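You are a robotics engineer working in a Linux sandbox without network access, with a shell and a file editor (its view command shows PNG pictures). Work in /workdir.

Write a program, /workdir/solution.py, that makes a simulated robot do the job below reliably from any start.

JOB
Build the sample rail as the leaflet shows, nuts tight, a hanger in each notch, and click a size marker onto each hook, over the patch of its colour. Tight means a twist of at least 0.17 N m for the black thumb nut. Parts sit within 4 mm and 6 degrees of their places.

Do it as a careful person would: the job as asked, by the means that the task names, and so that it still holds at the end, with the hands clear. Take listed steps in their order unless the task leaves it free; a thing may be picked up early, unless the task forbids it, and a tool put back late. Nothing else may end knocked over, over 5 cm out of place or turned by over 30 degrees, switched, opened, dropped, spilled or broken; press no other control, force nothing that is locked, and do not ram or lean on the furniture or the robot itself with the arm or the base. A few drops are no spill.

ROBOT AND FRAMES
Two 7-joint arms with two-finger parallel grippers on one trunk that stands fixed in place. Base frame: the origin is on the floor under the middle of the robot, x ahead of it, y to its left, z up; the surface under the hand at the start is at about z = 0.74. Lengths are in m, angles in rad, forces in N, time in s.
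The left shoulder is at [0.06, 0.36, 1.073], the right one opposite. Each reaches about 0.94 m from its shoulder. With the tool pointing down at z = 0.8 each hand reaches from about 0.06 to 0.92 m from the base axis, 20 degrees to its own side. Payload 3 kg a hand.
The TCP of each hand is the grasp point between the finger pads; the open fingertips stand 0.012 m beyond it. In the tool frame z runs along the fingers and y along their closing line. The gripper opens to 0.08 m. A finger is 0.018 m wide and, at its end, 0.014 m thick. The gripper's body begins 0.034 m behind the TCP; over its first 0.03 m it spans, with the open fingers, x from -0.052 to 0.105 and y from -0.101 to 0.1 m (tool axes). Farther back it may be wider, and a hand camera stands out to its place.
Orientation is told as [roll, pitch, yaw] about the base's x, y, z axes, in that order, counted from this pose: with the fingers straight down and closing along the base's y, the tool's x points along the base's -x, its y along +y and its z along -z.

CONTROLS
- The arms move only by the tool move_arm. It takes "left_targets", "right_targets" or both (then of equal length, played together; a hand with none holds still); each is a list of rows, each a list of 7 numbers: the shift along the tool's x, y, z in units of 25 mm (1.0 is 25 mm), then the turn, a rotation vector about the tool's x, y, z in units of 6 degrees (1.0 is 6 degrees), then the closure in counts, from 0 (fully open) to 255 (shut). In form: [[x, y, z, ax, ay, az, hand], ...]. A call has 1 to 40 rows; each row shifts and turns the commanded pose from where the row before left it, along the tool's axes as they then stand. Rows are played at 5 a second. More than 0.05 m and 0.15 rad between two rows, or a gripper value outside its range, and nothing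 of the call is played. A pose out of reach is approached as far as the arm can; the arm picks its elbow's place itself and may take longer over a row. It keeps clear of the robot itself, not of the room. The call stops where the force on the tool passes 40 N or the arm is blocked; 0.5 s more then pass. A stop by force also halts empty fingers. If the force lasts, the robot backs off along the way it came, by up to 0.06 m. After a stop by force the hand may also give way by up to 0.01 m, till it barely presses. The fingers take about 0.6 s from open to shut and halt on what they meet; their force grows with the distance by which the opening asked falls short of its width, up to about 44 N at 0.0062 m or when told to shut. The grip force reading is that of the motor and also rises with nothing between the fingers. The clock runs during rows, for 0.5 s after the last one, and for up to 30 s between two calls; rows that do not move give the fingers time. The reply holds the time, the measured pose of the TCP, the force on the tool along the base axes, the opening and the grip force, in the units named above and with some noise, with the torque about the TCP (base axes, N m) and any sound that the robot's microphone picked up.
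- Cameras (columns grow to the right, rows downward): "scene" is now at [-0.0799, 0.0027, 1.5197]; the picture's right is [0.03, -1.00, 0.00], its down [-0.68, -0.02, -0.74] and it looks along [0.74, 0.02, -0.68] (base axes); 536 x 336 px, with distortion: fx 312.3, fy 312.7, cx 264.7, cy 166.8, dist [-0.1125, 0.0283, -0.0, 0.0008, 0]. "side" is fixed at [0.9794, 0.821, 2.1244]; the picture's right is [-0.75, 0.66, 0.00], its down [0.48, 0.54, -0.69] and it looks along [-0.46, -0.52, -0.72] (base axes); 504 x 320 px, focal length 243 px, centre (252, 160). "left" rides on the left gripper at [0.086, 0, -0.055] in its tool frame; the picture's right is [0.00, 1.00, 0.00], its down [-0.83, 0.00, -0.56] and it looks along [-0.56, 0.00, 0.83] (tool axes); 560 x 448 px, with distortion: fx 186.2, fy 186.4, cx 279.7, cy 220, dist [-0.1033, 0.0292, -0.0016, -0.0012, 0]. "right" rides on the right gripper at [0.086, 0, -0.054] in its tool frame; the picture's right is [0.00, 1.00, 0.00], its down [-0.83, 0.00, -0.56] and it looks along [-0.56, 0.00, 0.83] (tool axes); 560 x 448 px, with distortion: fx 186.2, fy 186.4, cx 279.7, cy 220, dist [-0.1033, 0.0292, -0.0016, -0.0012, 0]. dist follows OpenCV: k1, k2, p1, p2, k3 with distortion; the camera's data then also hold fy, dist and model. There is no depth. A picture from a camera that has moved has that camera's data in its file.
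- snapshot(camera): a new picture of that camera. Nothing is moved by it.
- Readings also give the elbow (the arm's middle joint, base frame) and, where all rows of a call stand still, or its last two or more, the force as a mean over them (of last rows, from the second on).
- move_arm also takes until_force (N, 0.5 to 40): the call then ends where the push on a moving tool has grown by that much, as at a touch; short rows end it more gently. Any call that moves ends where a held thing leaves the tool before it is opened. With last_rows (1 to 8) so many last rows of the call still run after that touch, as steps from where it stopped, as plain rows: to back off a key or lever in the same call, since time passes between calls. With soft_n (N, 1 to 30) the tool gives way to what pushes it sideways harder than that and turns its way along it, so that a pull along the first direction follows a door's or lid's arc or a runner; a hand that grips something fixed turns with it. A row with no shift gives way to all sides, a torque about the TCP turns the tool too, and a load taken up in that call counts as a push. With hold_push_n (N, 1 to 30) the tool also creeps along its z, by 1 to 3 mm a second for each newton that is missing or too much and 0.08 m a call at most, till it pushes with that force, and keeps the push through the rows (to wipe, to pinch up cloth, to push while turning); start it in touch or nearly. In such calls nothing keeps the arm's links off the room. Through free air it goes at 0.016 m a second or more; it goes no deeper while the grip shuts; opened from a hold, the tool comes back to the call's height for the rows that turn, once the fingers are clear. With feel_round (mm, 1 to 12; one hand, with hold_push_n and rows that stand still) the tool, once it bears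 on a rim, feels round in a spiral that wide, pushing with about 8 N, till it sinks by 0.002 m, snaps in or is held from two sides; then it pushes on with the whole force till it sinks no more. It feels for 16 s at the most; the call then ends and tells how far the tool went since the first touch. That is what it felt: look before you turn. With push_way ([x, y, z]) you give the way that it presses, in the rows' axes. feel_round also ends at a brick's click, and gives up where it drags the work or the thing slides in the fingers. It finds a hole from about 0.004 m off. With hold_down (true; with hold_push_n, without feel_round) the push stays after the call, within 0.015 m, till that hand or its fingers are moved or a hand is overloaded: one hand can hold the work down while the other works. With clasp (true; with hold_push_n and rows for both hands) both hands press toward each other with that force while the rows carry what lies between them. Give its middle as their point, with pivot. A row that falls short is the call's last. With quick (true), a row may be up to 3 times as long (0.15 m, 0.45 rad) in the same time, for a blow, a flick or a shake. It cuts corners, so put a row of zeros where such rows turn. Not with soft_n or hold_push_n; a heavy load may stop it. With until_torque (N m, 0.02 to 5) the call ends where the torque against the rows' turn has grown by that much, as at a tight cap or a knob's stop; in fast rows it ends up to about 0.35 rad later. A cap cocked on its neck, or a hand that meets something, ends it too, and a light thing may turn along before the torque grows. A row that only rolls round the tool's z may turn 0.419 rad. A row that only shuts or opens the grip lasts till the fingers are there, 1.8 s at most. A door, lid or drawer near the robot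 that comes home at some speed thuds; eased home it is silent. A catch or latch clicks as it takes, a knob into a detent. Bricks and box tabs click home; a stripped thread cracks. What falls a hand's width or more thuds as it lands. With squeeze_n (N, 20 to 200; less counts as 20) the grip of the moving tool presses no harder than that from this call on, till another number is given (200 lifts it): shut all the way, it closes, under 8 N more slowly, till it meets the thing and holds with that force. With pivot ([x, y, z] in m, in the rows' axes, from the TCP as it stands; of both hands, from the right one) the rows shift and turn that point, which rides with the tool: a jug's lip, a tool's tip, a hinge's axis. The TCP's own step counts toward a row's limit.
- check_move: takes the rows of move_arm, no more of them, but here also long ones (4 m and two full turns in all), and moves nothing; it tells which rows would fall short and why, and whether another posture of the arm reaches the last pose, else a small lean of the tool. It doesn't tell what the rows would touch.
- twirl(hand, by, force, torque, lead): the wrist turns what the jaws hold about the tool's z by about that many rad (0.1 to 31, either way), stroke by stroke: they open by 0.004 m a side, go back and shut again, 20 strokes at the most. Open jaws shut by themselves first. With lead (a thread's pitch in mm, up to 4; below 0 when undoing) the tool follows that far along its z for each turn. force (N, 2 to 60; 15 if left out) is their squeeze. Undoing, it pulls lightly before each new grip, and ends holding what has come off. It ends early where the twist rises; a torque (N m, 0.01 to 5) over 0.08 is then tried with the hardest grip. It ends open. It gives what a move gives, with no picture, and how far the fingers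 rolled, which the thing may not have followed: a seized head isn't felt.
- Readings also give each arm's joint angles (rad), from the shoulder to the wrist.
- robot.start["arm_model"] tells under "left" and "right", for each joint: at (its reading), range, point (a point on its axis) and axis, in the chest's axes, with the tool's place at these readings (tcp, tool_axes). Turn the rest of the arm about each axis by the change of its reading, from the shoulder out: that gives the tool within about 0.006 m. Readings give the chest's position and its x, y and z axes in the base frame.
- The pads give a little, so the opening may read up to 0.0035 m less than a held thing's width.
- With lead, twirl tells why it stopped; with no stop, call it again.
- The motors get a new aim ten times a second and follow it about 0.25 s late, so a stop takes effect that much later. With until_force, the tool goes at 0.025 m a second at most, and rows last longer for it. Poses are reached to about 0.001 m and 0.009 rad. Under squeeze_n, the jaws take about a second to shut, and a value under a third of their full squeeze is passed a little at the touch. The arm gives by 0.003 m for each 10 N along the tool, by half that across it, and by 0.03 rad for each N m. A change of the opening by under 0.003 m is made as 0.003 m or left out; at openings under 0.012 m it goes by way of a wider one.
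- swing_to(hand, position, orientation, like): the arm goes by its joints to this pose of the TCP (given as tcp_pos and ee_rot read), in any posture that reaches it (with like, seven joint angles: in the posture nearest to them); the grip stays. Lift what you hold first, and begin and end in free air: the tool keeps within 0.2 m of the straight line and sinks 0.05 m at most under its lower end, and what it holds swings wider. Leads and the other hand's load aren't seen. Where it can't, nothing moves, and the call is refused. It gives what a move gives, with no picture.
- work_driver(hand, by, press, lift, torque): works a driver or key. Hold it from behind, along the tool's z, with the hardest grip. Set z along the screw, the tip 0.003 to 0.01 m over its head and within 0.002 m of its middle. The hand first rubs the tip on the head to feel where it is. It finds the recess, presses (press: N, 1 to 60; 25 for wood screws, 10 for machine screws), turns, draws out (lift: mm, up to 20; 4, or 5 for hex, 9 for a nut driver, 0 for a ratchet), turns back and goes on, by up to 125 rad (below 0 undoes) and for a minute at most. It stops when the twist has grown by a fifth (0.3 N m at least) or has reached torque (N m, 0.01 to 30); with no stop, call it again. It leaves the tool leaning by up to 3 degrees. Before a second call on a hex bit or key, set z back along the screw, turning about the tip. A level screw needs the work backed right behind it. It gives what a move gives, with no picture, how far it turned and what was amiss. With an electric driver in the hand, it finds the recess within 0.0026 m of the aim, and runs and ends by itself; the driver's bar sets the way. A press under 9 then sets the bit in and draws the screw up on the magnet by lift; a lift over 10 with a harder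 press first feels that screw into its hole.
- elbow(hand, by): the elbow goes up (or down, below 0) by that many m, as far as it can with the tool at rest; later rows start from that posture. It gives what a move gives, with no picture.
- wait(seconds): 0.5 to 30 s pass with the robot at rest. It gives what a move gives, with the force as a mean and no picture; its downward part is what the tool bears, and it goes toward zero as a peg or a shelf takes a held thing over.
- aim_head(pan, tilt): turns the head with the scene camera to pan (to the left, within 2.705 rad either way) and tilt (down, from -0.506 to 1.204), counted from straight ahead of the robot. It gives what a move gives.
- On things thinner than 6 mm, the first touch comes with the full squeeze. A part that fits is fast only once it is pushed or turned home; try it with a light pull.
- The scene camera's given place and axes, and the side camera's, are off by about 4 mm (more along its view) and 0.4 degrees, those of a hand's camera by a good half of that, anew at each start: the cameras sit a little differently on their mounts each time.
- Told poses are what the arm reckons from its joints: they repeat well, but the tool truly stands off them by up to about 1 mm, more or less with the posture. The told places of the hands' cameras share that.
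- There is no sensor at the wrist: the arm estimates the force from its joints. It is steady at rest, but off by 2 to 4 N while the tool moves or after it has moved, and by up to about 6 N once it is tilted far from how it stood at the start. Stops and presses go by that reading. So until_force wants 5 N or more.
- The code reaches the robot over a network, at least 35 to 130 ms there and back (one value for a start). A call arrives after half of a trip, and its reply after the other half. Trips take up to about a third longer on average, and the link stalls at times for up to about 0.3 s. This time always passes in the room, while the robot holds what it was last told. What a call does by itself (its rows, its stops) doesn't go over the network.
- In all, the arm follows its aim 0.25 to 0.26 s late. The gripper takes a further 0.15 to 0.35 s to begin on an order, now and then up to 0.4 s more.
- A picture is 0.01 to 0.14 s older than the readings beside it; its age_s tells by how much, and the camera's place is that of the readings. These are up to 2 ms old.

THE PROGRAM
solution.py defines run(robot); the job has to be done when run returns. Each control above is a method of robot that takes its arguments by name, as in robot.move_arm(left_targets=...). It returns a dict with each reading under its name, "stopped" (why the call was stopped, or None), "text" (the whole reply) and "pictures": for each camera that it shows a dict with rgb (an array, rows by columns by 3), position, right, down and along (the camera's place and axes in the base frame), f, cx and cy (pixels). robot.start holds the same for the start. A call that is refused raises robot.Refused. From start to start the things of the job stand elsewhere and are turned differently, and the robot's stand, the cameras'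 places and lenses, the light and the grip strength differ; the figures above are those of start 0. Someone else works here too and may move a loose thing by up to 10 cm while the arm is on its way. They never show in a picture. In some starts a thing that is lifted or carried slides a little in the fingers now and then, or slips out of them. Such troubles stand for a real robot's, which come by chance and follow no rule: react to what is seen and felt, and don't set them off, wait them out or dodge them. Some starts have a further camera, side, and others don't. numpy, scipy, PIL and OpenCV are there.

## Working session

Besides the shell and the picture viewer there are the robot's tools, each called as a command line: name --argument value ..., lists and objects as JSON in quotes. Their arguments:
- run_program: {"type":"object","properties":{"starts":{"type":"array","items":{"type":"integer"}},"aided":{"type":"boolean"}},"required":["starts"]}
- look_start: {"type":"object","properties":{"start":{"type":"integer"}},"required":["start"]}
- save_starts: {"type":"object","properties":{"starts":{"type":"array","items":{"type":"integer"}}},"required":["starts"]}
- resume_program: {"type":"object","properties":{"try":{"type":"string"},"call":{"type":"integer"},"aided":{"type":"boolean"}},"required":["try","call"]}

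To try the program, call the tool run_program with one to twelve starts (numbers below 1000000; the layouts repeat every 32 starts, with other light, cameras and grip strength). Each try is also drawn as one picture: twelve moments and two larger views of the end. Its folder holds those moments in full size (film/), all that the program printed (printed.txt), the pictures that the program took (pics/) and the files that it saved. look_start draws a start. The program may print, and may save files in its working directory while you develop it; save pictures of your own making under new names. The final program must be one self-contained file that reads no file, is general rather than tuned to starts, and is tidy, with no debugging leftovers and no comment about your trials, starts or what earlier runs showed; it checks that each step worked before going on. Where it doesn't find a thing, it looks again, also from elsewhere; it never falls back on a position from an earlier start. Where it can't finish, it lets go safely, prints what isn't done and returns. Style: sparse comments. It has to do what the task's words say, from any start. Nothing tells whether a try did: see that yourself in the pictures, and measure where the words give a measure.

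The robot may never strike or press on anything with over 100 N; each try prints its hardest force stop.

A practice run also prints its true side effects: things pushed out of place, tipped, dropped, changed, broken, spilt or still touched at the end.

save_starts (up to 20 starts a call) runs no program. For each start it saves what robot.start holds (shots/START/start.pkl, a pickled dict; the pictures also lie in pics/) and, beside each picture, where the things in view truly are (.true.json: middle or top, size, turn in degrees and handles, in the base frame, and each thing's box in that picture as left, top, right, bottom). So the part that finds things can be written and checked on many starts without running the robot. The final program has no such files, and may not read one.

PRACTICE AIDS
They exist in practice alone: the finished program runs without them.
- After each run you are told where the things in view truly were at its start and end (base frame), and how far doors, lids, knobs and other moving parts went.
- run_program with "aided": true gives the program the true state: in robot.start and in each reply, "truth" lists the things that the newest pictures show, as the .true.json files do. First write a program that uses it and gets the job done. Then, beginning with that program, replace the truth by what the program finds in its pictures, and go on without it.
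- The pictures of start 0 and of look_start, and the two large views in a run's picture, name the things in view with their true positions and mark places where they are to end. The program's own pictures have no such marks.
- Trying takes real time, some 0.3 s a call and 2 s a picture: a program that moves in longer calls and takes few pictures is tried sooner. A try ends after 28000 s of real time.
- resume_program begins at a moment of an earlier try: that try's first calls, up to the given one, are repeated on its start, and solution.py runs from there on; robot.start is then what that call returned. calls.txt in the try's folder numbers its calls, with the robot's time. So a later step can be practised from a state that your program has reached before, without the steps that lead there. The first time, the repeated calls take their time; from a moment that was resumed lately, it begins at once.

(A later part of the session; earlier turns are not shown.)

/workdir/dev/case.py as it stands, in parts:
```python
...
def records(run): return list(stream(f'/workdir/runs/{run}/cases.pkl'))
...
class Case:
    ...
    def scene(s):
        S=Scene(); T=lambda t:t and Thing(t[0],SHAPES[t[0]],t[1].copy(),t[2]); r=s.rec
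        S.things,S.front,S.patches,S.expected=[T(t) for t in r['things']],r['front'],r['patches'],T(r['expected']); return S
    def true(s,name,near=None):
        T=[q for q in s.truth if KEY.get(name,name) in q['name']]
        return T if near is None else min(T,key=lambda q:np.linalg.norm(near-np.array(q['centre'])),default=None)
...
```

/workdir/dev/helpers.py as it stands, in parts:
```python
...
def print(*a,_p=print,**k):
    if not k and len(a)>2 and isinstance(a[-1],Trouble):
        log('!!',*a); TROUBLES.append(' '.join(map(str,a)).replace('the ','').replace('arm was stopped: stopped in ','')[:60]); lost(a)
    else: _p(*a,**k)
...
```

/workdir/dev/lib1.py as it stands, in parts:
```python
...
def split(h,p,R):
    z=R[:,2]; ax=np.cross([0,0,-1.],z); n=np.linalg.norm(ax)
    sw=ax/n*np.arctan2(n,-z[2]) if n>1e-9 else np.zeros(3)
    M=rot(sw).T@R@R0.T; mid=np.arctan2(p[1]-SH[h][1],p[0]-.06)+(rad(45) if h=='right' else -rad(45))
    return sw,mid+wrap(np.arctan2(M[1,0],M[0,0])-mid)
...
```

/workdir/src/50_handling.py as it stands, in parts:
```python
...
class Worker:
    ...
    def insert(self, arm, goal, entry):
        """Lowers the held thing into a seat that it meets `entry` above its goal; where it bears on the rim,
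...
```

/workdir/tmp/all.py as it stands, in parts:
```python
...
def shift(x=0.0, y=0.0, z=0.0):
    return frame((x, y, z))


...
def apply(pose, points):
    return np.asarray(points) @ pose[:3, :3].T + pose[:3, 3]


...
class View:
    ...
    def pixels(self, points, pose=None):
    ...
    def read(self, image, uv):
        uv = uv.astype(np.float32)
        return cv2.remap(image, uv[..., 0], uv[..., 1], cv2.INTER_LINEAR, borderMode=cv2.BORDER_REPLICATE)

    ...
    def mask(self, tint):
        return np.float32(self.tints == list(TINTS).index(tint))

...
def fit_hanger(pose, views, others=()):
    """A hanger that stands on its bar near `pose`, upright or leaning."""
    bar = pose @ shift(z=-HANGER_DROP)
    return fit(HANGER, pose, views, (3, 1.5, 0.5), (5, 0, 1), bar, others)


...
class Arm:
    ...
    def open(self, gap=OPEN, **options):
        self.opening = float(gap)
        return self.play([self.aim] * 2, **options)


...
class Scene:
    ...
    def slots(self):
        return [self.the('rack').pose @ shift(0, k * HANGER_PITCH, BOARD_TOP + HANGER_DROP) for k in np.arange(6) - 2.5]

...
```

```bash
cd /workdir; cat src/40_scene.py
```

```text
# ---------------------------------------------------------------- the scene

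LYING = {POST: [turn(Y, angle * DEG) for angle in (90, -90)], RAIL: [turn(X, angle * DEG) for angle in (0, 90, 180, 270)]}
FIT_NEEDED = 0.42
PARTS = dict(post=2, rail=1, nut=2, hanger=6, **dict.fromkeys(COLOURS, 1))


class Thing:
    def __init__(self, name, shape, pose, built=False):
        self.name, self.shape, self.pose, self.built = name, shape, pose, built
        self.certainty, self.home = 1.0, pose

    @property
    def centre(self):
        return apply(self.pose, self.shape.middle)

    @property
    def stands(self):
        return self.pose[2, 2] > 0.95 and self.centre[2] < TABLE + 0.08

    @property
    def toppled(self):
        """Its pose when turned about its middle to rest on the nearest side."""
        pose = self.pose @ turn(Z, heading(self.pose[2]) * (self.shape is NUT))
        up = max([*pose[:3, :3].T, *-pose[:3, :3].T], key=lambda axis: axis[2])
        return turned_about(self.centre, aligning(up, Z), self.pose)

    def away(self, points):
        """How far points lie outside the rectangle that the thing covers."""
        return (np.abs(apply(inv(self.pose), points) - self.shape.middle) - self.shape.half)[..., :2].max(-1)


def bounds(pieces):
    corners = [apply(pose, shape.corners) for shape, pose in pieces]
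    return np.reshape([(c.min(0), c.max(0)) for c in corners], (-1, 2, 3))


def clearance(pieces, others, enough=25 * MM):
    """How far these (shape, pose) pieces keep from the others and from the table."""
    own, theirs = bounds(pieces), bounds(others)
    least = min(enough, own[:, 0, 2].min() - TABLE)
    apart = np.maximum(own[:, None, 0] - theirs[:, 1], theirs[:, 0] - own[:, None, 1]).max(2)
    for i, j in np.argwhere(apart < least):
        (shape, pose), (other, place) = pieces[i], others[j]
        between = inv(place) @ pose
        least = min(other.least_gap(apply(between, shape.points), least),
                    shape.least_gap(apply(inv(between), other.points), least))
    return least


class Scene:
    """What is known to be on the table. `expected` is the part that is being built, as it is to sit."""

    def __init__(self):
        self.things, self.front, self.patches, self.expected = [], None, None, None
        self.grid = Grid((0.45, -0.72), (1.1, 0.72), 3 * MM)

    def loose(self, name):
        return [t for t in self.things if t.name == name and not t.built]

    def lacks(self, name):
        return PARTS[name] - sum(t.name == name for t in self.things)

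    def the(self, name):
        for thing in self.things:
            if thing.name == name:
                return thing
        raise Trouble(f'the {name} is not to be seen')

    @property
    def surface(self):
        """The cells between the table's front edge and the things at its back."""
        cells = self.grid.at(TABLE)
        behind = (cells[..., 0] > self.the('leaflet').pose[0, 3] - 20 * MM) & (cells[..., 1] > self.the('leaflet').pose[1, 3] - 0.22)
        return (cells[..., 0] > self.front + 8 * MM) & ~behind

    @property
    def slots(self):
        return [self.the('rack').pose @ shift(0, k * HANGER_PITCH, BOARD_TOP + HANGER_DROP) for k in np.arange(6) - 2.5]

    def others(self, *skip):
        return [(t.shape, t.pose) for t in self.things if t not in skip]

    def support(self, points):
        """The height above the table of what lies under each point."""
        return np.max([level * (self.the(name).away(points) < 0)
                       for name, level in (('board', BOARD_TOP), ('rack', BOARD_TOP), ('foot', PLATE_TOP))], axis=0)

    def elbow_room(self, point):
        """How far a place lies from everything tall."""
        tall = np.concatenate([apply(t.pose, t.shape.points[::9]) for t in self.things])
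        return np.linalg.norm((tall[tall[:, 2] > TABLE + 0.06] - point)[:, :2], axis=1).min()

    def ground(self, point):
        return np.r_[point[:2], TABLE + self.support(point)]

    def laid(self, shape, pose):
        """A level bar's pose once it has come to rest on what lies under it."""
        centre, along, points = apply(pose, shape.solids[0].mean(0)), pose[:3, shape.half.argmax()], apply(pose, shape.points[::2])
        levels, slopes = np.arange(2, 41, 2) * MM, np.linspace(-0.4, 0.4, 161)
        columns = points[:, None] * (1, 1, 0) + Z * (TABLE + levels[:, None] - 1 * MM)
        filled = [t.shape.gap(apply(inv(t.pose), columns)) < 0 for t in map(self.the, ('board', 'rack', 'pegs', 'foot'))]
        ground = TABLE + (levels * np.any(filled, axis=0)).max(1)
        lifts = (ground - points[:, 2] - np.outer(slopes, (points - centre) @ along)).max(1)
        best = np.argmin(lifts + 3 * MM * np.abs(slopes))
        return shift(z=lifts[best]) @ turned_about(centre, rot(np.cross(along, Z) * slopes[best]), pose)

    def note(self, name, shape, pose, score, needed=FIT_NEEDED):
        """Adds a thing if its fit is good and its place is not taken."""
        if score <= needed or clearance([(shape, shift(z=6 * MM) @ pose)], self.others()) < -4.5 * MM \
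                or any(t.shape is shape and distance(t.pose, pose) < 10 * MM for t in self.things):
            return False
        self.things.append(Thing(name, shape, pose))
        return True

    def update(self, views, overview):
        """Finds all things anew but those that are built, which stay with the foot."""
        known = {t.name: t.pose for t in self.things}
        lay = {name: self.loose(name) for name in PARTS}
        built, self.things = [t for t in self.things if t.built], []
        self.find_fixtures(views, overview, known)
        moved = self.the('foot').pose @ inv(known.get('foot', np.eye(4)))
        for thing in built:
            thing.pose = moved @ thing.pose
        self.things += built
        if self.expected:
            self.find_at_seat(self.expected, moved @ self.expected.pose, views)
        self.find_hangers(views)
        for name, shape in (('post', POST), ('rail', RAIL)):
            for _ in range(self.lacks(name)):
                self.find_bar(name, shape, views, lay[name])
        for colour in filter(self.lacks, COLOURS):
            self.find_marker(colour, views, lay[colour])
        if self.lacks('nut'):
            self.find_nuts(views, lay['nut'])

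    def find_at_seat(self, part, seat, views):
        """The part that was being built may be in its seat, or the rail stuck on the tip of a stud."""
        starts = [seat] + [seat @ shift(z=STUD_LENGTH / 2) @ turn(Y, tilt * DEG) for tilt in (-5, 5) if part.shape is RAIL]
        pose, score = best_fit(part.shape, starts, views, 2, 1, self.others())
        if score > 0.5:
            self.things.append(Thing(part.name, part.shape, pose))

    def find_fixtures(self, views, overview, known):
        on_table, grid = shift(z=TABLE), self.grid

        def find(name, shape, starts, shifts=(4, 4, 0), turns=(0, 0, 1.5), seen=views):
            pose, score = best_fit(shape, starts + ([known[name]] if name in known else []), seen, shifts, turns)
            if name in known:
                moved = np.abs(apply(pose, shape.corners) - apply(known[name], shape.corners)).max()
                if score < 0.3 or not 5 * MM < moved < 0.2:
                    pose, score = known[name], 1.0
            self.note(name, shape, pose, score, 0.3)

        find('foot', FOOT, search_edges(FOOT, on_table, views, grid, range(0, 360, 2), 3))
        foot = self.the('foot').pose
        behind = Grid((foot[0, 3] + 0.06, -0.5), (1.3, 0.5), grid.cell)
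        find('leaflet', LEAFLET, search_edges(LEAFLET, on_table @ turn(Y, 29 * DEG), [overview, *views], behind,
                                              range(-20, 21, 2), 6, level=TABLE), (4, 25, 0), (0, 1, 1.5), [overview, *views])
        self.things.append(Thing('clutter', CLUTTER, frame(self.the('leaflet').pose[:3, 3])))
        find('board', BOARD, search_edges(BOARD, on_table, views, grid, range(-44, 45, 2), 3, self.others()))
        wood = grid.merge(views, TABLE + BOARD_TOP, tint_field('wood'))
        wood *= self.the('board').away(grid.at(TABLE)) > 10 * MM
        find('rack', RACK, [on_table @ pose for pose in search_patch(ndimage.grey_closing(wood, 10), grid, RACK.half[:2],
                                                                   20 * MM, range(-44, 45, 2), 3)], (5, 5, 0), (0, 0, 2))
        self.things.append(Thing('pegs', PEGS, self.the('rack').pose))
        if self.front is None:
            self.find_front(views)
        if self.patches is None:
            places = apply(foot, PATCHES)
            votes = [[sum(v.read(v.mask(c), v.pixels(p[None, None]))[0, 0] for v in views) for c in COLOURS] for p in places]
            self.patches = [COLOURS[k] for k in linear_sum_assignment(votes, maximize=True)[1]]

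    def find_front(self, views):
        """The table's front edge. It lies before whatever stands on the table."""
        self.front = min(apply(t.pose, t.shape.corners)[:, 0].min() for t in self.things if t.name != 'foot')
        grid = Grid((self.front - 0.2, -0.72), (self.front - 6 * MM, 0.72), self.grid.cell)
        edge, score = best_fit(EDGE, search_edges(EDGE, shift(z=TABLE), views, grid, [0], 3), views, (3, 0, 0), (0, 0, 0.5))
        if score > FIT_NEEDED:
            self.front = apply(edge, EDGE.points)[:, 0].max()

    def find_hangers(self, views):
        found = sorted((fit_hanger(slot, views) for slot in self.slots), key=score_of, reverse=True)[:self.lacks('hanger')]
        for pose, score in found:
            if score < 0.45:
                pose, score = max((pose, score), self.fallen_hanger(views), key=score_of)
            if score > 0.33:
                self.things.append(Thing('hanger', HANGER, pose))

    def fallen_hanger(self, views):
        known = [(t.shape, t.pose) for t in self.things if t.shape in (HANGER, RAIL, POST, LEAFLET)]
        images = [(view.white_bars() - 0.4) * ~view.covered(known) for view in views]
        grid = Grid((self.front - 0.08, -0.6), (self.the('leaflet').pose[0, 3], 0.72), 4 * MM)
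        starts = [pose @ turn(Z, flip) for pose in search_space(HANGER_CORE, views, images, grid, 3) for flip in (0, np.pi)]
        pose, score = best_fit(HANGER, starts, views, 3, 2, self.others())
        return pose, score * (score > FIT_NEEDED)

    def fit_bar(self, shape, pose, views, others):
        """A post or the rail near a pose, whichever way it lies there."""
        middle = shape.solids[0].mean(0)
        place = flat(*apply(pose, middle), heading(pose[:3, shape.half.argmax()]))
        found = [match_bar(shape, self.laid(shape, place @ attitude @ frame(-middle)), views, others) for attitude in LYING[shape]]
        leaning = [match_bar(shape, start, views, others, 4, 3) for start in (pose, max(found, key=score_of)[0])]
        return max(found + [(pose, score - 0.06) for pose, score in leaning], key=score_of)

    def find_bar(self, name, shape, views, last_seen):
        def guesses():
            yield from (thing.pose for thing in last_seen)
            for level, zone, count in ((RIB_TOP, board < 5 * MM, 3), (0, inner & (np.minimum(board, foot) > 10 * MM), 3),
                                       (BOARD_TOP, inner, 10), (0, inner, 10)):
                for attitude in LYING[shape][:2]:
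                    yield from search_edges(shape, resting(shape, attitude, level), views, self.grid, range(0, 180, 2), count,
                                            self.others(), within=zone)

        board, foot, rack = (self.the(fixture).away(self.grid.at(TABLE)) for fixture in ('board', 'foot', 'rack'))
        inner, found, tried = ndimage.binary_erosion(self.surface, iterations=5) & (rack > 0), [], []
        for guess in guesses():
            centre = apply(guess, shape.middle)
            if all(np.linalg.norm(centre - other) > 6 * MM for other in tried):
                tried.append(centre)
                found.append(self.fit_bar(shape, guess, views, self.others()))
                if self.note(name, shape, *found[-1], 0.54):
                    return
        any(self.note(name, shape, *f) for f in sorted(found, key=score_of, reverse=True))

    def blots(self, views, measure, count, within=1):
        """The places on the table or on what lies flat on it where a measure is high over a small spot."""
        field = self.grid.merge(views, TABLE + self.support(self.grid.at(TABLE)) + 9 * MM, measure, self.others())
        field -= ndimage.grey_opening(field, 15)
        places = [spot[:3, 3] for spot in search_patch(field * self.surface * within, self.grid, (9 * MM, 9 * MM), 15 * MM, [0], count)]
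        return [self.ground(place) + 8 * MM * Z for place in places]

    def find_marker(self, colour, views, last_seen):
        patch = apply(self.the('foot').pose, PATCHES[self.patches.index(colour)])
        places = self.blots(views, tint_field(colour), 3, np.linalg.norm(self.grid.xy - patch[:2], axis=2) > 0.02)
        for place in [thing.centre for thing in last_seen] + places + [patch + 8 * MM * Z]:
            pose, score, _ = fit_marker(colour, self.ground(place), nearest(views, place, self.others()), self.others())
            if self.note(colour, MARKER, pose, score, 0.55 if np.linalg.norm(place - patch) < 20 * MM else 0.25):
                return

    def find_nuts(self, views, last_seen):
        """Nuts show as dark blots, but on and next to the dark foot only by their rims."""
        places = [thing.centre for thing in last_seen] + self.blots(views, dark_field, 6)
        foot = self.the('foot').away(self.grid.at(TABLE))
        for level, zone in ((PLATE_TOP, foot < 0), (0, (foot > 0) & (foot < 0.05))):
            places += [pose[:3, 3] for pose in search_edges(NUT, resting(NUT, np.eye(4), level), views, self.grid, [0], 6,
                                                           self.others(), TABLE + level + 10 * MM, zone)]
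        found = [fit_nut(place, nearest(views, place, self.others()), self.others()) for place in places]
        for pose, score in sorted(found, key=score_of, reverse=True):
            if self.lacks('nut'):
                self.note('nut', NUT, pose, score)

    def refit(self, thing, views):
        """Measures a thing anew near its known pose. Returns how well it matches."""
        others = self.others(thing)
        if thing.name in COLOURS and not thing.built:
            pose, score, thing.certainty = fit_marker(thing.name, self.ground(thing.centre), views, others)
        elif thing.name == 'nut' and not thing.built:
            pose, score = fit_nut(thing.centre, views, others)
        elif thing.shape in LYING and not thing.built:
            pose, score = self.fit_bar(thing.shape, thing.pose, views, others)
        elif thing.name == 'hanger' and not (thing.built or thing.stands):
            pose, score = best_fit(HANGER, [thing.pose, thing.pose @ turn(Z, np.pi)], views, 3, 2, others)
        else:
            return self.refine(thing, views, 2)
        if score > 0.3:
            thing.pose = pose
            return self.refine(thing, views)
        return score

    def refine(self, thing, views, slack=1.0):
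        """Corrects a thing's pose within the freedom that its seat leaves it. Returns how well it matches."""
        start, axes, shifts, turns = thing.pose, None, (1.5, 1.5, 1), (1, 1, 1)
        if thing.name == 'foot':
            shifts, turns = (2, 2, 0), (0, 0, 1)
        elif thing.name == 'hanger' and thing.built:
            axes, shifts, turns = start, (1, 1, 0), (0.4, 0.4, 3)
        elif thing.name == 'hanger' and thing.stands:
            axes, shifts, turns = start @ shift(z=-HANGER_DROP), (1.5, 0.7, 0.2), (2.5, 0, 0.5)
        elif thing.name == 'post' and thing.built:
            axes, shifts, turns = start, (0.7, 0.7, 0.5), (0.5, 0.5, 1.5)
        elif thing.name == 'rail' and thing.built:
            axes, shifts, turns = start, (1, 1, 0.5), (0, 0, 0.3)
        elif thing.shape in (NUT, MARKER):
            turns = (3, 3, 3 * (thing.shape is MARKER))
        level = None if thing.built or thing.shape is HANGER else self.levelled(thing)
        if level is not None:
            start, shifts, turns = level, (*shifts[:2], 0), (0, 0, turns[2])
        pose, score = fit(thing.shape, start, views, np.multiply(shifts, slack), np.multiply(turns, slack), axes,
                          self.others(thing), 60, 0)
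        if score > 0.3:
            thing.pose = shift(z=max(TABLE - bounds([(thing.shape, pose)])[0, 0, 2], 0)) @ pose
        return score

    def upright_place(self, thing):
        """Where a thing that lay wrongly can be put down the right way up."""
        if thing.shape is HANGER:
            return max(self.slots, key=lambda slot: clearance([(HANGER, shift(z=0.03) @ slot)], self.others(thing), 0.04))
        level = bounds([(thing.shape, thing.home)])[0, 0, 2] - TABLE
        return flat(*apply(thing.home, thing.shape.middle)[:2], 0, heading(thing.home[:3, 0])) @ resting(thing.shape, np.eye(4), level)

    def levelled(self, thing):
        """The pose in which a thing lies flat on its support, if it nearly does."""
        pose, radius = thing.toppled, thing.shape.radius
        under = bounds([(thing.shape, pose)])[0, 0, 2] - TABLE
        level = self.support(thing.centre) * (thing.name != 'foot')
        if thing.shape in (POST, RAIL) and level and under > (level + RIB_TOP) / 2:
            level = RIB_TOP
        if np.linalg.norm(rotvec(inv(pose) @ thing.pose)) * radius < 2.2 * MM + 0.02 * radius and -6 * MM < under - level < 3 * MM:
            return shift(z=level - under) @ pose
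        return None
```

```bash
cd /workdir; cat > tmp/sc.py <<'E'
import glob,re,collections,numpy as np
D=collections.defaultdict(list)
for f in glob.glob('/workdir/runs/0[34][3-9]_*/log.txt'):
    step=''
    for l in open(f):
        if ' == ' in l: step=l.split()[2]
        m=re.search(r'refine (\d) s([\d.]+) (?:c[\d.]+)? ?(\w+) \[([-\d.]+), ([-\d.]+), ([-\d.]+)\]',l)
        if m:
            n=m[3]; z=float(m[6]); k='marker' if n in 'yellow orange red purple blue green' else n
            if z>830: D[k,step=='review',m[1]].append((float(m[2]),f.split('/')[3][:3]+f.split('/')[3][-4:],l.split()[0],n))
for k in sorted(D):
    v=sorted(D[k]); print(k,len(v),np.percentile([x[0] for x in v],[5,50]).round(2),[x[:3]+(x[3][:2],) for x in v[:5]])
E
python tmp/sc.py
```

```text
('hanger', False, '1') 241 [0.64 0.79] [(0.22, '037t328', '1442#549p128', 'ha'), (0.48, '037t335', '1584#602p160', 'ha'), (0.5, '037t321', '1356#532p116', 'ha'), (0.51, '037t321', '1273#486p106', 'ha'), (0.51, '037t321', '1313#508p111', 'ha')]
('hanger', False, '3') 205 [0.6  0.71] [(0.53, '037t340', '1843#790p174', 'ha'), (0.54, '037t340', '2075#925p200', 'ha'), (0.56, '043t477', '1499#661p137', 'ha'), (0.57, '043t477', '1415#610p125', 'ha'), (0.58, '037t340', '2405#1116p241', 'ha')]
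('hanger', True, '1') 214 [0.66 0.73] [(0.6, '037t321', '1854#835p185', 'ha'), (0.6, '037t321', '1857#839p188', 'ha'), (0.6, '037t321', '1859#843p191', 'ha'), (0.61, '037t321', '1852#831p182', 'ha'), (0.63, '037t321', '1835#814p176', 'ha')]
('marker', False, '1') 228 [0.55 0.69] [(0.2, '043t449', '1914#872p198', 'bl'), (0.42, '043t477', '1630#748p152', 'pu'), (0.44, '037t330', '3062#1662p351', 'ye'), (0.47, '043t477', '1428#622p126', 'ye'), (0.48, '043t477', '1838#873p176', 'gr')]
('marker', False, '2') 2 [0.4  0.46] [(0.39, '043t449', '1922#876p200', 'bl'), (0.53, '037t340', '2104#951p204', 'pu')]
('marker', True, '1') 214 [0.58 0.69] [(0.34, '043t449', '2054#974p228', 'bl'), (0.52, '037t321', '1862#848p195', 'gr'), (0.55, '037t321', '1857#840p189', 'pu'), (0.55, '038t432', '1877#894p197', 'gr'), (0.55, '043t452', '1842#837p180', 'gr')]
('nut', False, '1') 139 [0.55 0.71] [(0.18, '037t335', '933#378p91', 'nu'), (0.37, '037t331', '773#393p85', 'nu'), (0.51, '043t477', '862#381p77', 'nu'), (0.52, '038t430', '837#259p56', 'nu'), (0.52, '043t471', '849#300p62', 'nu')]
('nut', False, '2') 1 [0.22 0.22] [(0.22, '037t335', '940#382p93', 'nu')]
('post', False, '1') 72 [0.63 0.76] [(0.56, '037t340', '460#219p46', 'po'), (0.59, '043t477', '517#263p49', 'po'), (0.62, '037t339', '368#174p40', 'po'), (0.63, '037t330', '135#56p14', 'po'), (0.63, '037t340', '403#190p39', 'po')]
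('rail', False, '1') 37 [0.63 0.78] [(0.52, '037t324', '408#198p47', 'ra'), (0.61, '043t477', '587#312p60', 'ra'), (0.64, '038t423', '270#130p32', 'ra'), (0.71, '043t452', '362#187p40', 'ra'), (0.72, '038t421', '640#329p64', 'ra')]
('rail', False, '3') 214 [0.44 0.56] [(0.4, '037t321', '1346#524p115', 'ra'), (0.41, '037t321', '1305#502p110', 'ra'), (0.42, '037t321', '1222#454p100', 'ra'), (0.42, '037t330', '1553#586p158', 'ra'), (0.42, '038t432', '1065#401p85', 'ra')]
```

```bash
cd /workdir; grep -n "^def \|^class \|    def " src/10_geometry.py src/20_views.py src/25_finding.py | cut -d: -f3- | cut -c1-150 | tr -s ' ' | tr '\n' ';'; echo; sed -n '/^def fit(/,/^def search/p' src/2*.py | head -90; sed -n '/^def fit_hanger/,$p' src/25_finding.py
```

```text
class Trouble(Exception):;class Missing(Trouble):; def __init__(self, thing):;def imagined(subject, **state):;def rot(vector):;def rotvec(matrix):;def frame(place=(0, 0, 0), axes=np.eye(3)):;def shift(x=0.0, y=0.0, z=0.0):;def turn(axis, angle):;def flat(x, y, z, yaw):;def inv(pose):;def apply(pose, points):;def unit(vectors):;def wrap(angle, period=2 * np.pi):;def heading(vector):;def angle_between(a, b):;def aligning(a, b):;def distance(a, b):;def tool_pose(place, yaw=0.0, pitch=0.0):;def box(xs, ys, zs):;def ring(radius, z, x=0.0, sides=12):;def drum(radius, bottom, top, x=0.0):;def slab(outline, thickness):;def square(x, y, z, half_x, half_y):;class Shape:; def __init__(self, solids, lines=(), step=2.0):; def _samples(self, a, b, normals):; def details(self):; def gap(self, points):; def least_gap(self, points, enough):; def hides(self, points, eye, margin):;def gripper(pose, gap):;def resting(shape, attitude, level):;def turned_about(point, rotation, pose):;class View:; def __init__(self, picture, mount=np.eye(4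), blocks=()):; def eye(self):; def pixels(self, points, pose=None):; def sees(self, points, others=()):; def read(self, image, uv):; def colours(self, points):; def mask(self, tint):; def covered(self, pieces):; def white_bars(self):; def edges(self, uv, normals, reach):;def outline(shape, pose, view, others=()):;def fit(shape, start, views, shifts, turns, axes=None, others=(), tries=120, doubt=0.3):; def posed(d):;def camera_mount(picture, lens):;class Grid:; def __init__(self, low, high, cell):; def at(self, z):; def seen(self, view, z, others=()):; def peaks(self, scores, apart, count):; def merge(self, views, z, measure, others=()):; def match(self, field, places, weights, yaws, count, spins=0):;def edge_field(view, uv):;def dark_field(view, uv):;def tint_field(tint):;def search_edges(shape, rest, views, grid, yaws, count, others=(), level=None, within=1):;def search_patch(field, grid, half, rim, yaws, count):;def search_space(core, views, images, grid, count):;def score_of(found):;def best_fit(shape, starts, views, shifts, turns, others=()):;def match_bar(shape, start, views, others, shifts=(4, 4, 1), turns=(0.5, 0.5, 1.5)):;def marker_guesses(colour, place, views):;def face_shades(pose, views, axis, sign):;def fit_marker(colour, place, views, others=()):;def nearest(views, place, others):;def fit_nut(place, views, others=()):;def fit_hanger(pose, views, others=()):;
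def fit(shape, start, views, shifts, turns, axes=None, others=(), tries=120, doubt=0.3):
    """The pose near `start` whose edges match the views best, and the share of its edges that match.

    shifts (mm) and turns (degrees) tell how far off `start` may be, along and about `axes`
    (by default the base axes, at the shape's middle). A seventh unknown is how much a picture fattens the shape.
    Edges that the others hide count against the match with the weight `doubt`.
    """
    axes = frame(apply(start, shape.middle)) if axes is None else axes
    spread = np.r_[np.broadcast_to(shifts, 3) * MM, np.broadcast_to(turns, 3) * DEG, 0]
    random = np.random.default_rng(0)
    state, score = np.zeros(7), 0.0

    def posed(d):
        return axes @ frame(d[:3] * spread[:3], rot(d[3:6] * spread[3:6])) @ inv(axes) @ start

    for scatter, count in ((1.0, tries), (0.25, tries // 4), (0.0, 1), (0.0, 1)):
        poses = [posed(state + 0.01 * d) for d in np.r_[np.zeros((1, 7)), np.eye(6, 7)]]
        found, total = [], 5
        for view in views:
            *parts, free = outline(shape, poses[0], view, others)
            total += parts[2] @ np.where(free, 1, doubt)
            stride = 1 + free.sum() // 400 if scatter else 1
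            points, normals, weights, out = (part[free][::stride] for part in parts)
            if len(points):
                uv = np.array([view.pixels(apply(p, points)) for p in poses])
                rates = ((uv[1:] - uv[0]) * normals).sum(2).T / 0.01
                reach = int(np.clip(2.5 * scatter * np.percentile(np.linalg.norm(rates, axis=1), 90), 4, 50))
                found.append((np.c_[rates, FATTENING * out], weights * stride, *view.edges(uv[0], normals, reach)))
        if not found:
            return start, 0.0
        rates, weights, offsets, strengths = (np.concatenate(a).astype(np.float32) for a in zip(*found))
        steps = random.uniform(-1.7, 1.7, (count, 7)) * scatter * (spread > 0)
        steps[0] = 0
        widest = np.clip(0.3 * scatter * np.median(np.linalg.norm(rates, axis=1)), 1.0, 5.0)
        outer = (rates[:, :, None] * rates[:, None, :]).reshape(-1, 49)
        for blur in np.geomspace(widest, 0.7, 9):
            miss = offsets - (steps.astype(np.float32) @ rates.T)[:, :, None]
            match = strengths * np.exp(miss * miss * np.float32(-0.5 / blur ** 2))
            share = match * (weights / (match.sum(2) + 0.15))[:, :, None] * np.float32(0.25 / blur ** 2)
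            normal = (share.sum(2) @ outer).reshape(-1, 7, 7) + np.eye(7)
            steps = np.linalg.solve(normal, ((share * offsets).sum(2) @ rates - state)[:, :, None])[:, :, 0]
        miss = offsets - (steps @ rates.T)[:, :, None]
        scores = (strengths * np.exp(-0.5 * miss ** 2)).max(2) @ weights / total
        best = np.argmax(scores - 0.005 * ((state + steps) ** 2).sum(1))
        state, score = np.r_[(state + steps[best])[:6], 0], scores[best]
        FAT[0] = steps[best][6] * FATTENING  #dev
    return posed(state), score


# ---------------------------------------------------------------- finding things

def camera_mount(picture, lens):
    """How a hand's camera sits off its told place, from the open finger pads in its picture."""
    still = dict(picture, position=lens[:3, 3], right=lens[:3, 0], down=lens[:3, 1], along=lens[:3, 2])
    view = View(still)
    pad = np.percentile(view.colours(box((-4, 0, 4), (-48, -44, -40, 40, 44, 48), (-3, 3))[None] * MM).mean(2), 30)
    dimmed = View(dict(still, rgb=np.minimum(still['rgb'], 1.7 * pad + 12)))
    rough = [fit(PADS, frame(lens[:3, :3] @ offset * MM), [dimmed], 3, 0)[0] for offset in box((-3, 3), (-3, 3), (-9, 0, 9))]
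    exact, _ = best_fit(PADS, rough, [view], 0.5, 0)
    return frame(-lens[:3, :3].T @ exact[:3, 3])


class Grid:
    """Square cells over a piece of the table."""

    def __init__(self, low, high, cell):
        self.low, self.cell = np.array(low, float), cell
        self.xy = np.stack(np.meshgrid(*(np.arange(a, b, cell) for a, b in zip(low, high)), indexing='ij'), -1)
        self.shape = self.xy.shape[:2]

    def at(self, z):
        return np.dstack([self.xy, np.full(self.shape, z)])

    def seen(self, view, z, others=()):
        points = self.at(z)[::4, ::4]
        seen = view.sees(points.reshape(-1, 3), others).reshape(points.shape[:2])
        return cv2.resize(seen.astype(np.float32), self.shape[::-1]) > 0.99

    def peaks(self, scores, apart, count):
        """The cells of the highest local maxima."""
        cells = np.argwhere((scores == ndimage.maximum_filter(scores, 2 * int(apart / self.cell) + 1)) & (scores > 0))
        return [tuple(c) for c in cells[np.argsort(-scores[tuple(cells.T)])[:count]]]

    def merge(self, views, z, measure, others=()):
        """The mean of a measure over the views that show each cell."""
        points, seen = self.at(z), [self.seen(view, z, others) for view in views]
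        return sum(s * measure(view, view.pixels(points)) for s, view in zip(seen, views)) / (sum(seen) + 0.3)

    def match(self, field, places, weights, yaws, count, spins=0):
        """Where weighted places (complex numbers) cover the most of a field, as poses at height 0."""
def fit_hanger(pose, views, others=()):
    """A hanger that stands on its bar near `pose`, upright or leaning."""
    bar = pose @ shift(z=-HANGER_DROP)
    return fit(HANGER, pose, views, (3, 1.5, 0.5), (5, 0, 1), bar, others)
```

```bash
cd /workdir; sed -n '/^class View/,/^def outline/p' src/20_views.py | head -75; sed -n '/^def best_fit/,/^def fit_hanger/p' src/25_finding.py; cat dev/case.py; cat dev/ed.py
```

```text
class View:
    """A picture with its camera. `blocks` lists (shape, pose) of what rides in front of the lens."""

    def __init__(self, picture, mount=np.eye(4), blocks=()):
        u, _, v = np.linalg.svd(np.array([picture['right'], picture['down'], picture['along']], float).T)
        self.told = frame(picture['position'], u @ v)
        self.pose = self.told @ mount
        self.focal = np.array([picture['f'], picture.get('fy', picture['f'])], float)
        self.centre = np.array([picture['cx'], picture['cy']]) - 0.5
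        self.lens = np.array(picture.get('dist', np.zeros(5)), float)
        self.rgb = np.asarray(picture['rgb'], np.float32)
        self.size = np.array(self.rgb.shape[1::-1])
        self.blocks = list(blocks)
        smooth, level = (cv2.GaussianBlur(self.rgb, (0, 0), blur) for blur in (0.6, 4))
        self.slopes = [cv2.Scharr(smooth, cv2.CV_32F, *d) / (32 * (level + 20)) for d in ((1, 0), (0, 1))]
        self.grain = max(3 * np.median(np.linalg.norm(self.slopes[0], axis=2)), 0.02)
        tint = np.log((smooth[..., ::2] + 8) / (smooth[..., 1:2] + 8))
        tint -= np.median(tint[np.linalg.norm(tint, axis=2) < 0.2], axis=0)
        self.tints = np.linalg.norm(tint[:, :, None] - np.float32(list(TINTS.values())), axis=3).argmin(2)

    @property
    def eye(self):
        return self.pose[:3, 3]

    def pixels(self, points, pose=None):
        q = apply(inv(self.pose if pose is None else pose), points)
        x, y = np.moveaxis(np.clip(q[..., :2] / np.maximum(q[..., 2:], 1e-4), -3, 3), -1, 0)
        k1, k2, p1, p2, k3 = self.lens
        r = x * x + y * y
        radial = 1 + r * (k1 + r * (k2 + r * k3))
        return np.stack([x * radial + 2 * p1 * x * y + p2 * (r + 2 * x * x),
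                         y * radial + p1 * (r + 2 * y * y) + 2 * p2 * x * y], -1) * self.focal + self.centre

    def sees(self, points, others=()):
        uv = self.pixels(points)
        seen = (uv > 3).all(1) & (uv < self.size - 4).all(1) & (apply(inv(self.pose), points)[:, 2] > 0.01)
        for shape, pose in [*self.blocks, *others]:
            back = inv(pose)
            seen[seen] = ~shape.hides(apply(back, points[seen]), apply(back, self.eye), 0.7 * MM)
        return seen

    def read(self, image, uv):
        uv = uv.astype(np.float32)
        return cv2.remap(image, uv[..., 0], uv[..., 1], cv2.INTER_LINEAR, borderMode=cv2.BORDER_REPLICATE)

    def colours(self, points):
        return self.read(self.rgb, self.pixels(points))

    def mask(self, tint):
        return np.float32(self.tints == list(TINTS).index(tint))

    def covered(self, pieces):
        image = np.zeros(self.rgb.shape[:2], np.uint8)
        for shape, pose in pieces:
            for solid in shape.solids:
                uv = self.pixels(apply(pose, (solid[:, None] + solid).reshape(-1, 3) / 2))
                cv2.fillConvexPoly(image, cv2.convexHull(uv.astype(np.int32)), 1)
        return cv2.dilate(image, np.ones((5, 5))) > 0

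    def white_bars(self):
        shade = cv2.GaussianBlur(self.rgb.min(2), (0, 0), 0.7)
        shade /= np.median(shade)
        return np.clip(cv2.morphologyEx(shade, cv2.MORPH_TOPHAT, np.ones((13, 13))) / 0.25, 0, 1) * np.clip((shade - 0.8) / 0.4, 0, 1)

    def edges(self, uv, normals, reach):
        """Offsets and strengths (0 to 1) of the clearest edges along each normal."""
        offsets = np.arange(-reach - 1, reach + 1.1, 0.5)
        line = uv[:, None] + offsets[None, :, None] * normals[:, None]
        gx, gy = (self.read(s, line) for s in self.slopes)
        nx, ny = normals[:, 0, None, None], normals[:, 1, None, None]
        rise = np.linalg.norm(gx * nx + gy * ny, axis=2)
        clear = np.maximum(rise - np.linalg.norm(gy * nx - gx * ny, axis=2), 0)[:, 2:-2]
        before, here, after = rise[:, :-4], rise[:, 2:-2], rise[:, 4:]
        peak = (here >= rise[:, 1:-3]) & (here > rise[:, 3:-1]) & (here > (before + after) / 2)
        exact = offsets[2:-2] + np.clip((after - before) / (2 * (2 * here - before - after) + 1e-9), -0.6, 0.6)
def best_fit(shape, starts, views, shifts, turns, others=()):
    return max((fit(shape, start, views, shifts, turns, others=others, tries=40) for start in starts),
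               key=score_of, default=(None, 0.0))


def match_bar(shape, start, views, others, shifts=(4, 4, 1), turns=(0.5, 0.5, 1.5)):
    pose, score = fit(shape, start, views, shifts, turns, others=others, tries=40)
    return pose, (score + fit(shape.details(), pose, views, 0.3, 0, others=others, tries=4)[1]) / 2


def marker_guesses(colour, place, views):
    """Poses over `place` in which a marker's outline matches the blots of its colour: level ones, then leaning ones."""
    angles, middle = np.arange(24) * 15 * DEG, place + 10 * MM * Z
    ways, blots = np.array([np.cos(angles), np.sin(angles)]), []
    for view in views:
        centre, size = view.pixels(middle), view.focal[0] / np.linalg.norm(middle - view.eye) * MM
        labels, _ = ndimage.label(cv2.morphologyEx(view.mask(colour), cv2.MORPH_OPEN, np.ones((3, 3))))
        cells = np.argwhere(labels)[:, ::-1]
        ids, away = labels[labels > 0], np.linalg.norm(cells - centre, axis=1) / size
        cells = cells[np.isin(ids, ids[away < 12]) & (away < 40)]
        if len(cells) > (8 * size) ** 2 and view.sees(middle + MARKER.corners).all():
            blots.append((view, size, (cells @ ways).max(0) + 0.7))
    axes = Rotation.from_matrix([rot(Z * yaw) @ rot(a * 90 * DEG) for a in (Z, X, Y) for yaw in angles[:12]])
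    places, core = place + np.outer(np.abs(axes.as_matrix()[:, 2]) @ MARKER.half, Z), MARKER.corners - 1.5 * MM * np.sign(MARKER.corners)
    for leaning in (False, True) if blots else ():
        for k in range(8):
            arms = core @ axes.as_matrix().transpose(0, 2, 1)
            nudged = places[:, None] + arms + np.array([0 * arms, *(0 * arms + MM * a for a in np.eye(3)),
                                                        *(np.cross(0.05 * a, arms) for a in np.eye(3))])
            reach = np.concatenate([((view.pixels(nudged) @ ways).max(2) - edge) / size + 1 for view, size, edge in blots], 2)
            miss, rates = reach[0], (reach[1:] - reach[0]).transpose(1, 0, 2)
            weights = 1 / (1 + (miss / np.where(miss > 0, 1, 2) / max(1, 4 - k / 2)) ** 2)
            stiffness = np.diag([0.1, 0.1, *((0.5, 1, 1) if leaning else [1e6] * 3), 0.1])
            step = -np.linalg.solve((rates * weights[:, None]) @ rates.transpose(0, 2, 1) + stiffness,
                                    rates @ (weights * miss)[:, :, None])[:, :, 0]
            places, axes = places + MM * step[:, :3], Rotation.from_rotvec(0.05 * step[:, 3:]) * axes
        taken = []
        for k in np.argsort(np.minimum(np.abs(miss), 3).mean(1)):
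            if len(taken) < 4 and all(np.abs(np.diag(axes[k].as_matrix().T @ other)).min() < 0.97 for other in taken):
                taken.append(axes[k].as_matrix())
                yield frame(places[k], taken[-1]), leaning


def face_shades(pose, views, axis, sign):
    """For each view of a marker's face: its weight, how uneven its shade is, and how white its middle."""
    half = MARKER.corners.max(0)
    long, short = (k for k in range(3) if k != axis)
    points = np.zeros((11, 11, 3))
    points[..., axis] = sign * half[axis]
    points[..., long], points[..., short] = np.meshgrid(np.linspace(-0.6, 0.6, 11) * half[long],
                                                        np.linspace(-0.7, 0.7, 11) * half[short])
    points = apply(pose, points)
    for view in views:
        sight = view.eye - points[5, 5]
        facing = sign * pose[:3, axis] @ unit(sight)
        if facing > 0.25 and view.sees(points[5]).all():
            shade = view.colours(points)
            rim = max(np.median(shade[row], axis=0).sum() for row in (0, -1))
            uneven = np.std(signal.detrend(np.log(np.median(shade.sum(2), axis=1) + 1)))
            yield (facing * 0.12 / np.linalg.norm(sight)) ** 2, uneven / facing, np.percentile(shade[2:9].min(2), 90) * 3 / rim


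def fit_marker(colour, place, views, others=()):
    """A marker's pose with its slot along -z, how well it matches, and how clearly the slot's side shows."""
    found = []
    for guess, leaning in marker_guesses(colour, place, views):
        freedom = (1.3, 4) if leaning else ((1.3, 1.3, 0.7), (0.5, 0.5, 4))
        pose, score = fit(MARKER, guess, views, *freedom, others=others, tries=40)
        digits = [(weight, (white > 0.9) == (axis == 1)) for axis in range(3) for sign in (-1, 1)
                  for weight, _, white in face_shades(pose, views, axis, sign)]
        agree = sum(w * ok for w, ok in digits) / (sum(w for w, _ in digits) + 1e-6)
        slot = sum(-sign * weight * np.clip((uneven - 0.115) / 0.06, -1, 1) for sign in (-1, 1)
                   for weight, uneven, _ in face_shades(pose, views, 2, sign))
        found.append((score + 0.2 * (agree - 1) - 0.04 * leaning, pose if slot > 0 else pose @ turn(X, np.pi), abs(slot)))
    score, pose, slot = max(found, key=lambda f: f[0], default=(0.0, None, 0.0))
    return pose, score, slot


def nearest(views, place, others):
    return sorted((v for v in views if v.sees(place[None] + 8 * MM * Z, others)[0]), key=lambda v: np.linalg.norm(v.eye - place))[:3]


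def fit_nut(place, views, others=()):
    """A nut near `place`, on its hub, on its back or on edge; what isn't black gets no score."""
    level = [frame(place, rot(a * 18 * DEG)) for a in (0 * X, X, -X, Y, -Y)]
    on_edge = [flat(*place, yaw * DEG) @ turn(X, 90 * DEG) for yaw in range(0, 360, 30)]
    found = [best_fit(NUT, starts, views, 4.5, turns, others) for starts, turns in (
        (level, (6, 6, 0)), ([pose @ turn(X, np.pi) for pose in level], (6, 6, 0)), (on_edge, (0, 0, 10)))]
    NUTS[:] = [round(float(score), 2) for _, score in found]  #dev
    pose, score = found[np.argmax([score * weight for (_, score), weight in zip(found, (1, 1.16, 0.95))])]
    body = apply(pose, ring(8, 2) * MM)[None]
    shades = [np.median(v.colours(body).max(2)) / np.percentile(v.rgb.max(2), 75) for v in nearest(views, pose[:3, 3], others)]
    return pose, score * (np.median(shades or 1) < 0.55)
NUTS = []  #dev


def fit_hanger(pose, views, others=()):
"""recorded vision cases: records(run) -> list; Case(run,rec) or Case.load(name): .scene .views .overview .truth"""
import sys; sys.path.insert(0,'/workdir/dev')
from sv import *
import os,functools
SHAPES=dict(foot=FOOT,post=POST,rail=RAIL,nut=NUT,hanger=HANGER,board=BOARD,rack=RACK,pegs=PEGS,leaflet=LEAFLET,clutter=CLUTTER,**dict.fromkeys(COLOURS,MARKER)); KEY=dict(rail='notched',hanger='small')
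def stream(f):
    f=open(f,'rb')
    try:
        while True: yield pickle.load(f)
    except (EOFError,pickle.UnpicklingError): return
def records(run): return list(stream(f'/workdir/runs/{run}/cases.pkl'))
@functools.lru_cache(4)
def truths(run):
    T=list(stream(f'/workdir/runs/{run}/truths.pkl')); return {p:t for c,p,cam,t in T}
@functools.lru_cache(4)
def pics(run): return [None]+sorted((f for f in glob.glob(f'/workdir/runs/{run}/pics/*.png') if not f.split('/')[-1].startswith('000')),key=lambda n:int(n.split('/')[-1].split('_')[0]))
class Case:
    def __init__(s,run,rec):
        s.run,s.rec=run,rec; ids=[p[0] for p in rec['pics']]+[rec['last']]*(rec['kind']=='survey')
        s.raw=[(json.load(open(pics(run)[k][:-4]+'.json')),open(pics(run)[k],'rb').read()) for k in ids]
        s.truth=list({(q['name'],*np.round(np.array(q['centre'])/.006)):q for k in ids for q in truths(run).get(k,[])}.values())
    def save(s,name): pickle.dump(s.__dict__,open(f'/workdir/cases/{name}.pkl','wb'))
    @staticmethod
    def load(name):
        s=Case.__new__(Case); s.__dict__=pickle.load(open(name if '/' in name else f'/workdir/cases/{name}.pkl','rb')); return s
    def picture(s,k): return dict(s.raw[k][0],rgb=cv2.imdecode(np.frombuffer(s.raw[k][1],np.uint8),1)[:,:,::-1].copy())
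    def views(s):
        V=[]
        for k,(_,side,gap) in enumerate(s.rec['pics']):
            mount,lens=s.rec['cams'][side]; v=View(s.picture(k),mount); v.tool=v.told@inv(lens); v.blocks=gripper(v.tool,gap)[:-1]; V.append(v)
        return V
    @property
    def overview(s): return View(s.picture(-1))
    def scene(s):
        S=Scene(); T=lambda t:t and Thing(t[0],SHAPES[t[0]],t[1].copy(),t[2]); r=s.rec
        S.things,S.front,S.patches,S.expected=[T(t) for t in r['things']],r['front'],r['patches'],T(r['expected']); return S
    def true(s,name,near=None):
        T=[q for q in s.truth if KEY.get(name,name) in q['name']]
        return T if near is None else min(T,key=lambda q:np.linalg.norm(near-np.array(q['centre'])),default=None)
    def cmp(s,t):
        q=s.true(t.name,t.centre); me=f'{t.name} {np.round(t.centre*1e3).astype(int).tolist()} y{heading(t.pose[:3,0])/DEG:.0f} t{np.arccos(np.clip(t.pose[2,2],-1,1))/DEG:.0f}'
        return me+(f" err{np.round((t.centre-q['centre'])*1e3,1).tolist()} /y{q['yaw']:.0f} t{q['tilt']}" if q else '')
def sub(f,a,b,n=1):
    f='/workdir/'+(f if '/' in f else {'g':'src/10_geometry.py','v':'src/20_views.py','f':'src/25_finding.py','a':'src/30_arms.py','s':'src/40_scene.py','h':'src/50_handling.py','p':'src/60_foot.py','j':'src/70_job.py','d':'dev/helpers.py'}[f])
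    s=open(f).read(); assert s.count(a)>=1,(f,a); open(f,'w').write(s.replace(a,b) if n==0 else s.replace(a,b,n))
def between(f,a,z,b):
    """replaces from the start of a up to (not including) z"""
    g='/workdir/'+(f if '/' in f else {'g':'src/10_geometry.py','v':'src/20_views.py','f':'src/25_finding.py','a':'src/30_arms.py','s':'src/40_scene.py','h':'src/50_handling.py','p':'src/60_foot.py','j':'src/70_job.py','d':'dev/helpers.py'}[f])
    s=open(g).read(); i=s.index(a); k=s.index(z,i+len(a)) if z else len(s); open(g,'w').write(s[:i]+b+s[k:])
```

```bash
cd /workdir/dev; cat > ../tmp/t1.py <<'E'
import sys; sys.path.insert(0,'/workdir/dev')
from case import *
import time
out=[]
for run in ('043_start449','043_start477','043_start452','038_start432'):
    for r in records(run):
        if r['kind']=='refine' and r['things'][r['index']][0] in COLOURS and r['things'][r['index']][2]:
            c=Case(run,r); n,p,_=r['things'][r['index']]
            out.append((round(float(np.mean([v.read(v.mask(n),v.pixels(apply(p,0.6*MARKER.corners)[None])) for v in c.views])),2),n[:2]))
    print(run,out); out=[]
run='043_start466'
for r in records(run):
    if r['kind']=='survey':
        c=Case(run,r); S=c.scene()
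        if not S.things: continue
        print(r['time'],[(q['centre'],q['tilt']) for q in c.true('hanger') if q['centre'][2]<.85])
        for sl in S.slots[2:]:
            t0=time.time(); F=[fit_hanger(sl@shift(x*MM),c.views) for x in range(-80,81,10)]
            print(' ',sl[:2,3].round(3),[int(100*s) for p,s in F],round(time.time()-t0,1))
E
python ../tmp/t1.py
```

```text
043_start449 [(1.0, 'ye'), (1.0, 'or'), (1.0, 're'), (1.0, 'pu'), (0.0, 'bl'), (0.0, 'bl'), (1.0, 'gr'), (0.88, 'ye'), (0.88, 'or'), (0.88, 're'), (0.88, 'pu'), (0.0, 'bl'), (0.86, 'gr')]
043_start477 [(1.0, 'ye'), (1.0, 'or'), (1.0, 're'), (1.0, 'pu'), (1.0, 'bl'), (1.0, 'gr'), (0.96, 'ye'), (0.88, 'or'), (0.88, 're'), (0.92, 'pu'), (0.88, 'bl'), (1.0, 'gr')]
043_start452 [(1.0, 'ye'), (1.0, 'or'), (1.0, 're'), (1.0, 'pu'), (1.0, 'bl'), (1.0, 'gr'), (1.0, 'ye'), (1.0, 'or'), (1.0, 're'), (1.0, 'pu'), (0.9, 'bl'), (1.0, 'gr')]
038_start432 [(1.0, 'ye'), (1.0, 'or'), (1.0, 're'), (1.0, 'pu'), (1.0, 'bl'), (1.0, 'gr'), (0.88, 'ye'), (0.88, 'or'), (0.88, 're'), (0.88, 'pu'), (0.88, 'bl'), (0.88, 'gr'), (0.88, 'gr')]
1290.3 [([0.725, 0.466, 0.812], 0), ([0.724, 0.43, 0.812], 0), ([0.743, 0.394, 0.812], 0)]
  [0.722 0.361] [14, 14, 16, 18, 19, 19, 21, 23, 21, 21, 21, 21, 19, 19, 17, 15, 13] 4.3
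  [0.723 0.397] [33, 34, 36, 40, 40, 43, 45, 48, 48, 65, 65, 66, 40, 39, 40, 31, 29] 3.7
  [0.724 0.433] [30, 27, 33, 32, 34, 42, 44, 49, 60, 60, 42, 42, 39, 42, 34, 37, 32] 3.2
  [0.726 0.469] [27, 28, 31, 32, 36, 37, 40, 59, 59, 58, 45, 38, 39, 37, 34, 32, 30] 3.0
1343.8 [([0.725, 0.466, 0.812], 0), ([0.724, 0.43, 0.812], 0), ([0.743, 0.394, 0.812], 0)]
  [0.722 0.361] [14, 15, 16, 18, 19, 19, 21, 22, 22, 22, 21, 20, 19, 18, 17, 16, 14] 3.9
  [0.723 0.397] [31, 29, 31, 33, 40, 42, 46, 47, 47, 64, 64, 64, 39, 38, 31, 30, 28] 3.5
  [0.724 0.433] [30, 31, 33, 34, 39, 43, 44, 60, 60, 60, 45, 42, 43, 40, 34, 36, 29] 3.4
  [0.726 0.469] [26, 28, 30, 31, 33, 38, 40, 58, 58, 58, 44, 39, 37, 36, 33, 32, 29] 3.0
1476.0 [([0.725, 0.466, 0.812], 0), ([0.658, 0.396, 0.812], 0)]
  [0.722 0.361] [17, 17, 18, 19, 19, 19, 19, 21, 19, 19, 17, 17, 16, 15, 12, 11, 11] 3.9
  [0.723 0.397] [49, 69, 69, 68, 42, 41, 37, 38, 37, 33, 34, 33, 30, 29, 26, 25, 23] 3.5
  [0.724 0.433] [18, 21, 21, 21, 23, 23, 24, 25, 25, 23, 22, 23, 22, 18, 16, 16, 15] 3.3
  [0.726 0.469] [25, 28, 32, 34, 35, 37, 39, 64, 64, 64, 47, 37, 36, 35, 33, 30, 29] 3.2
```

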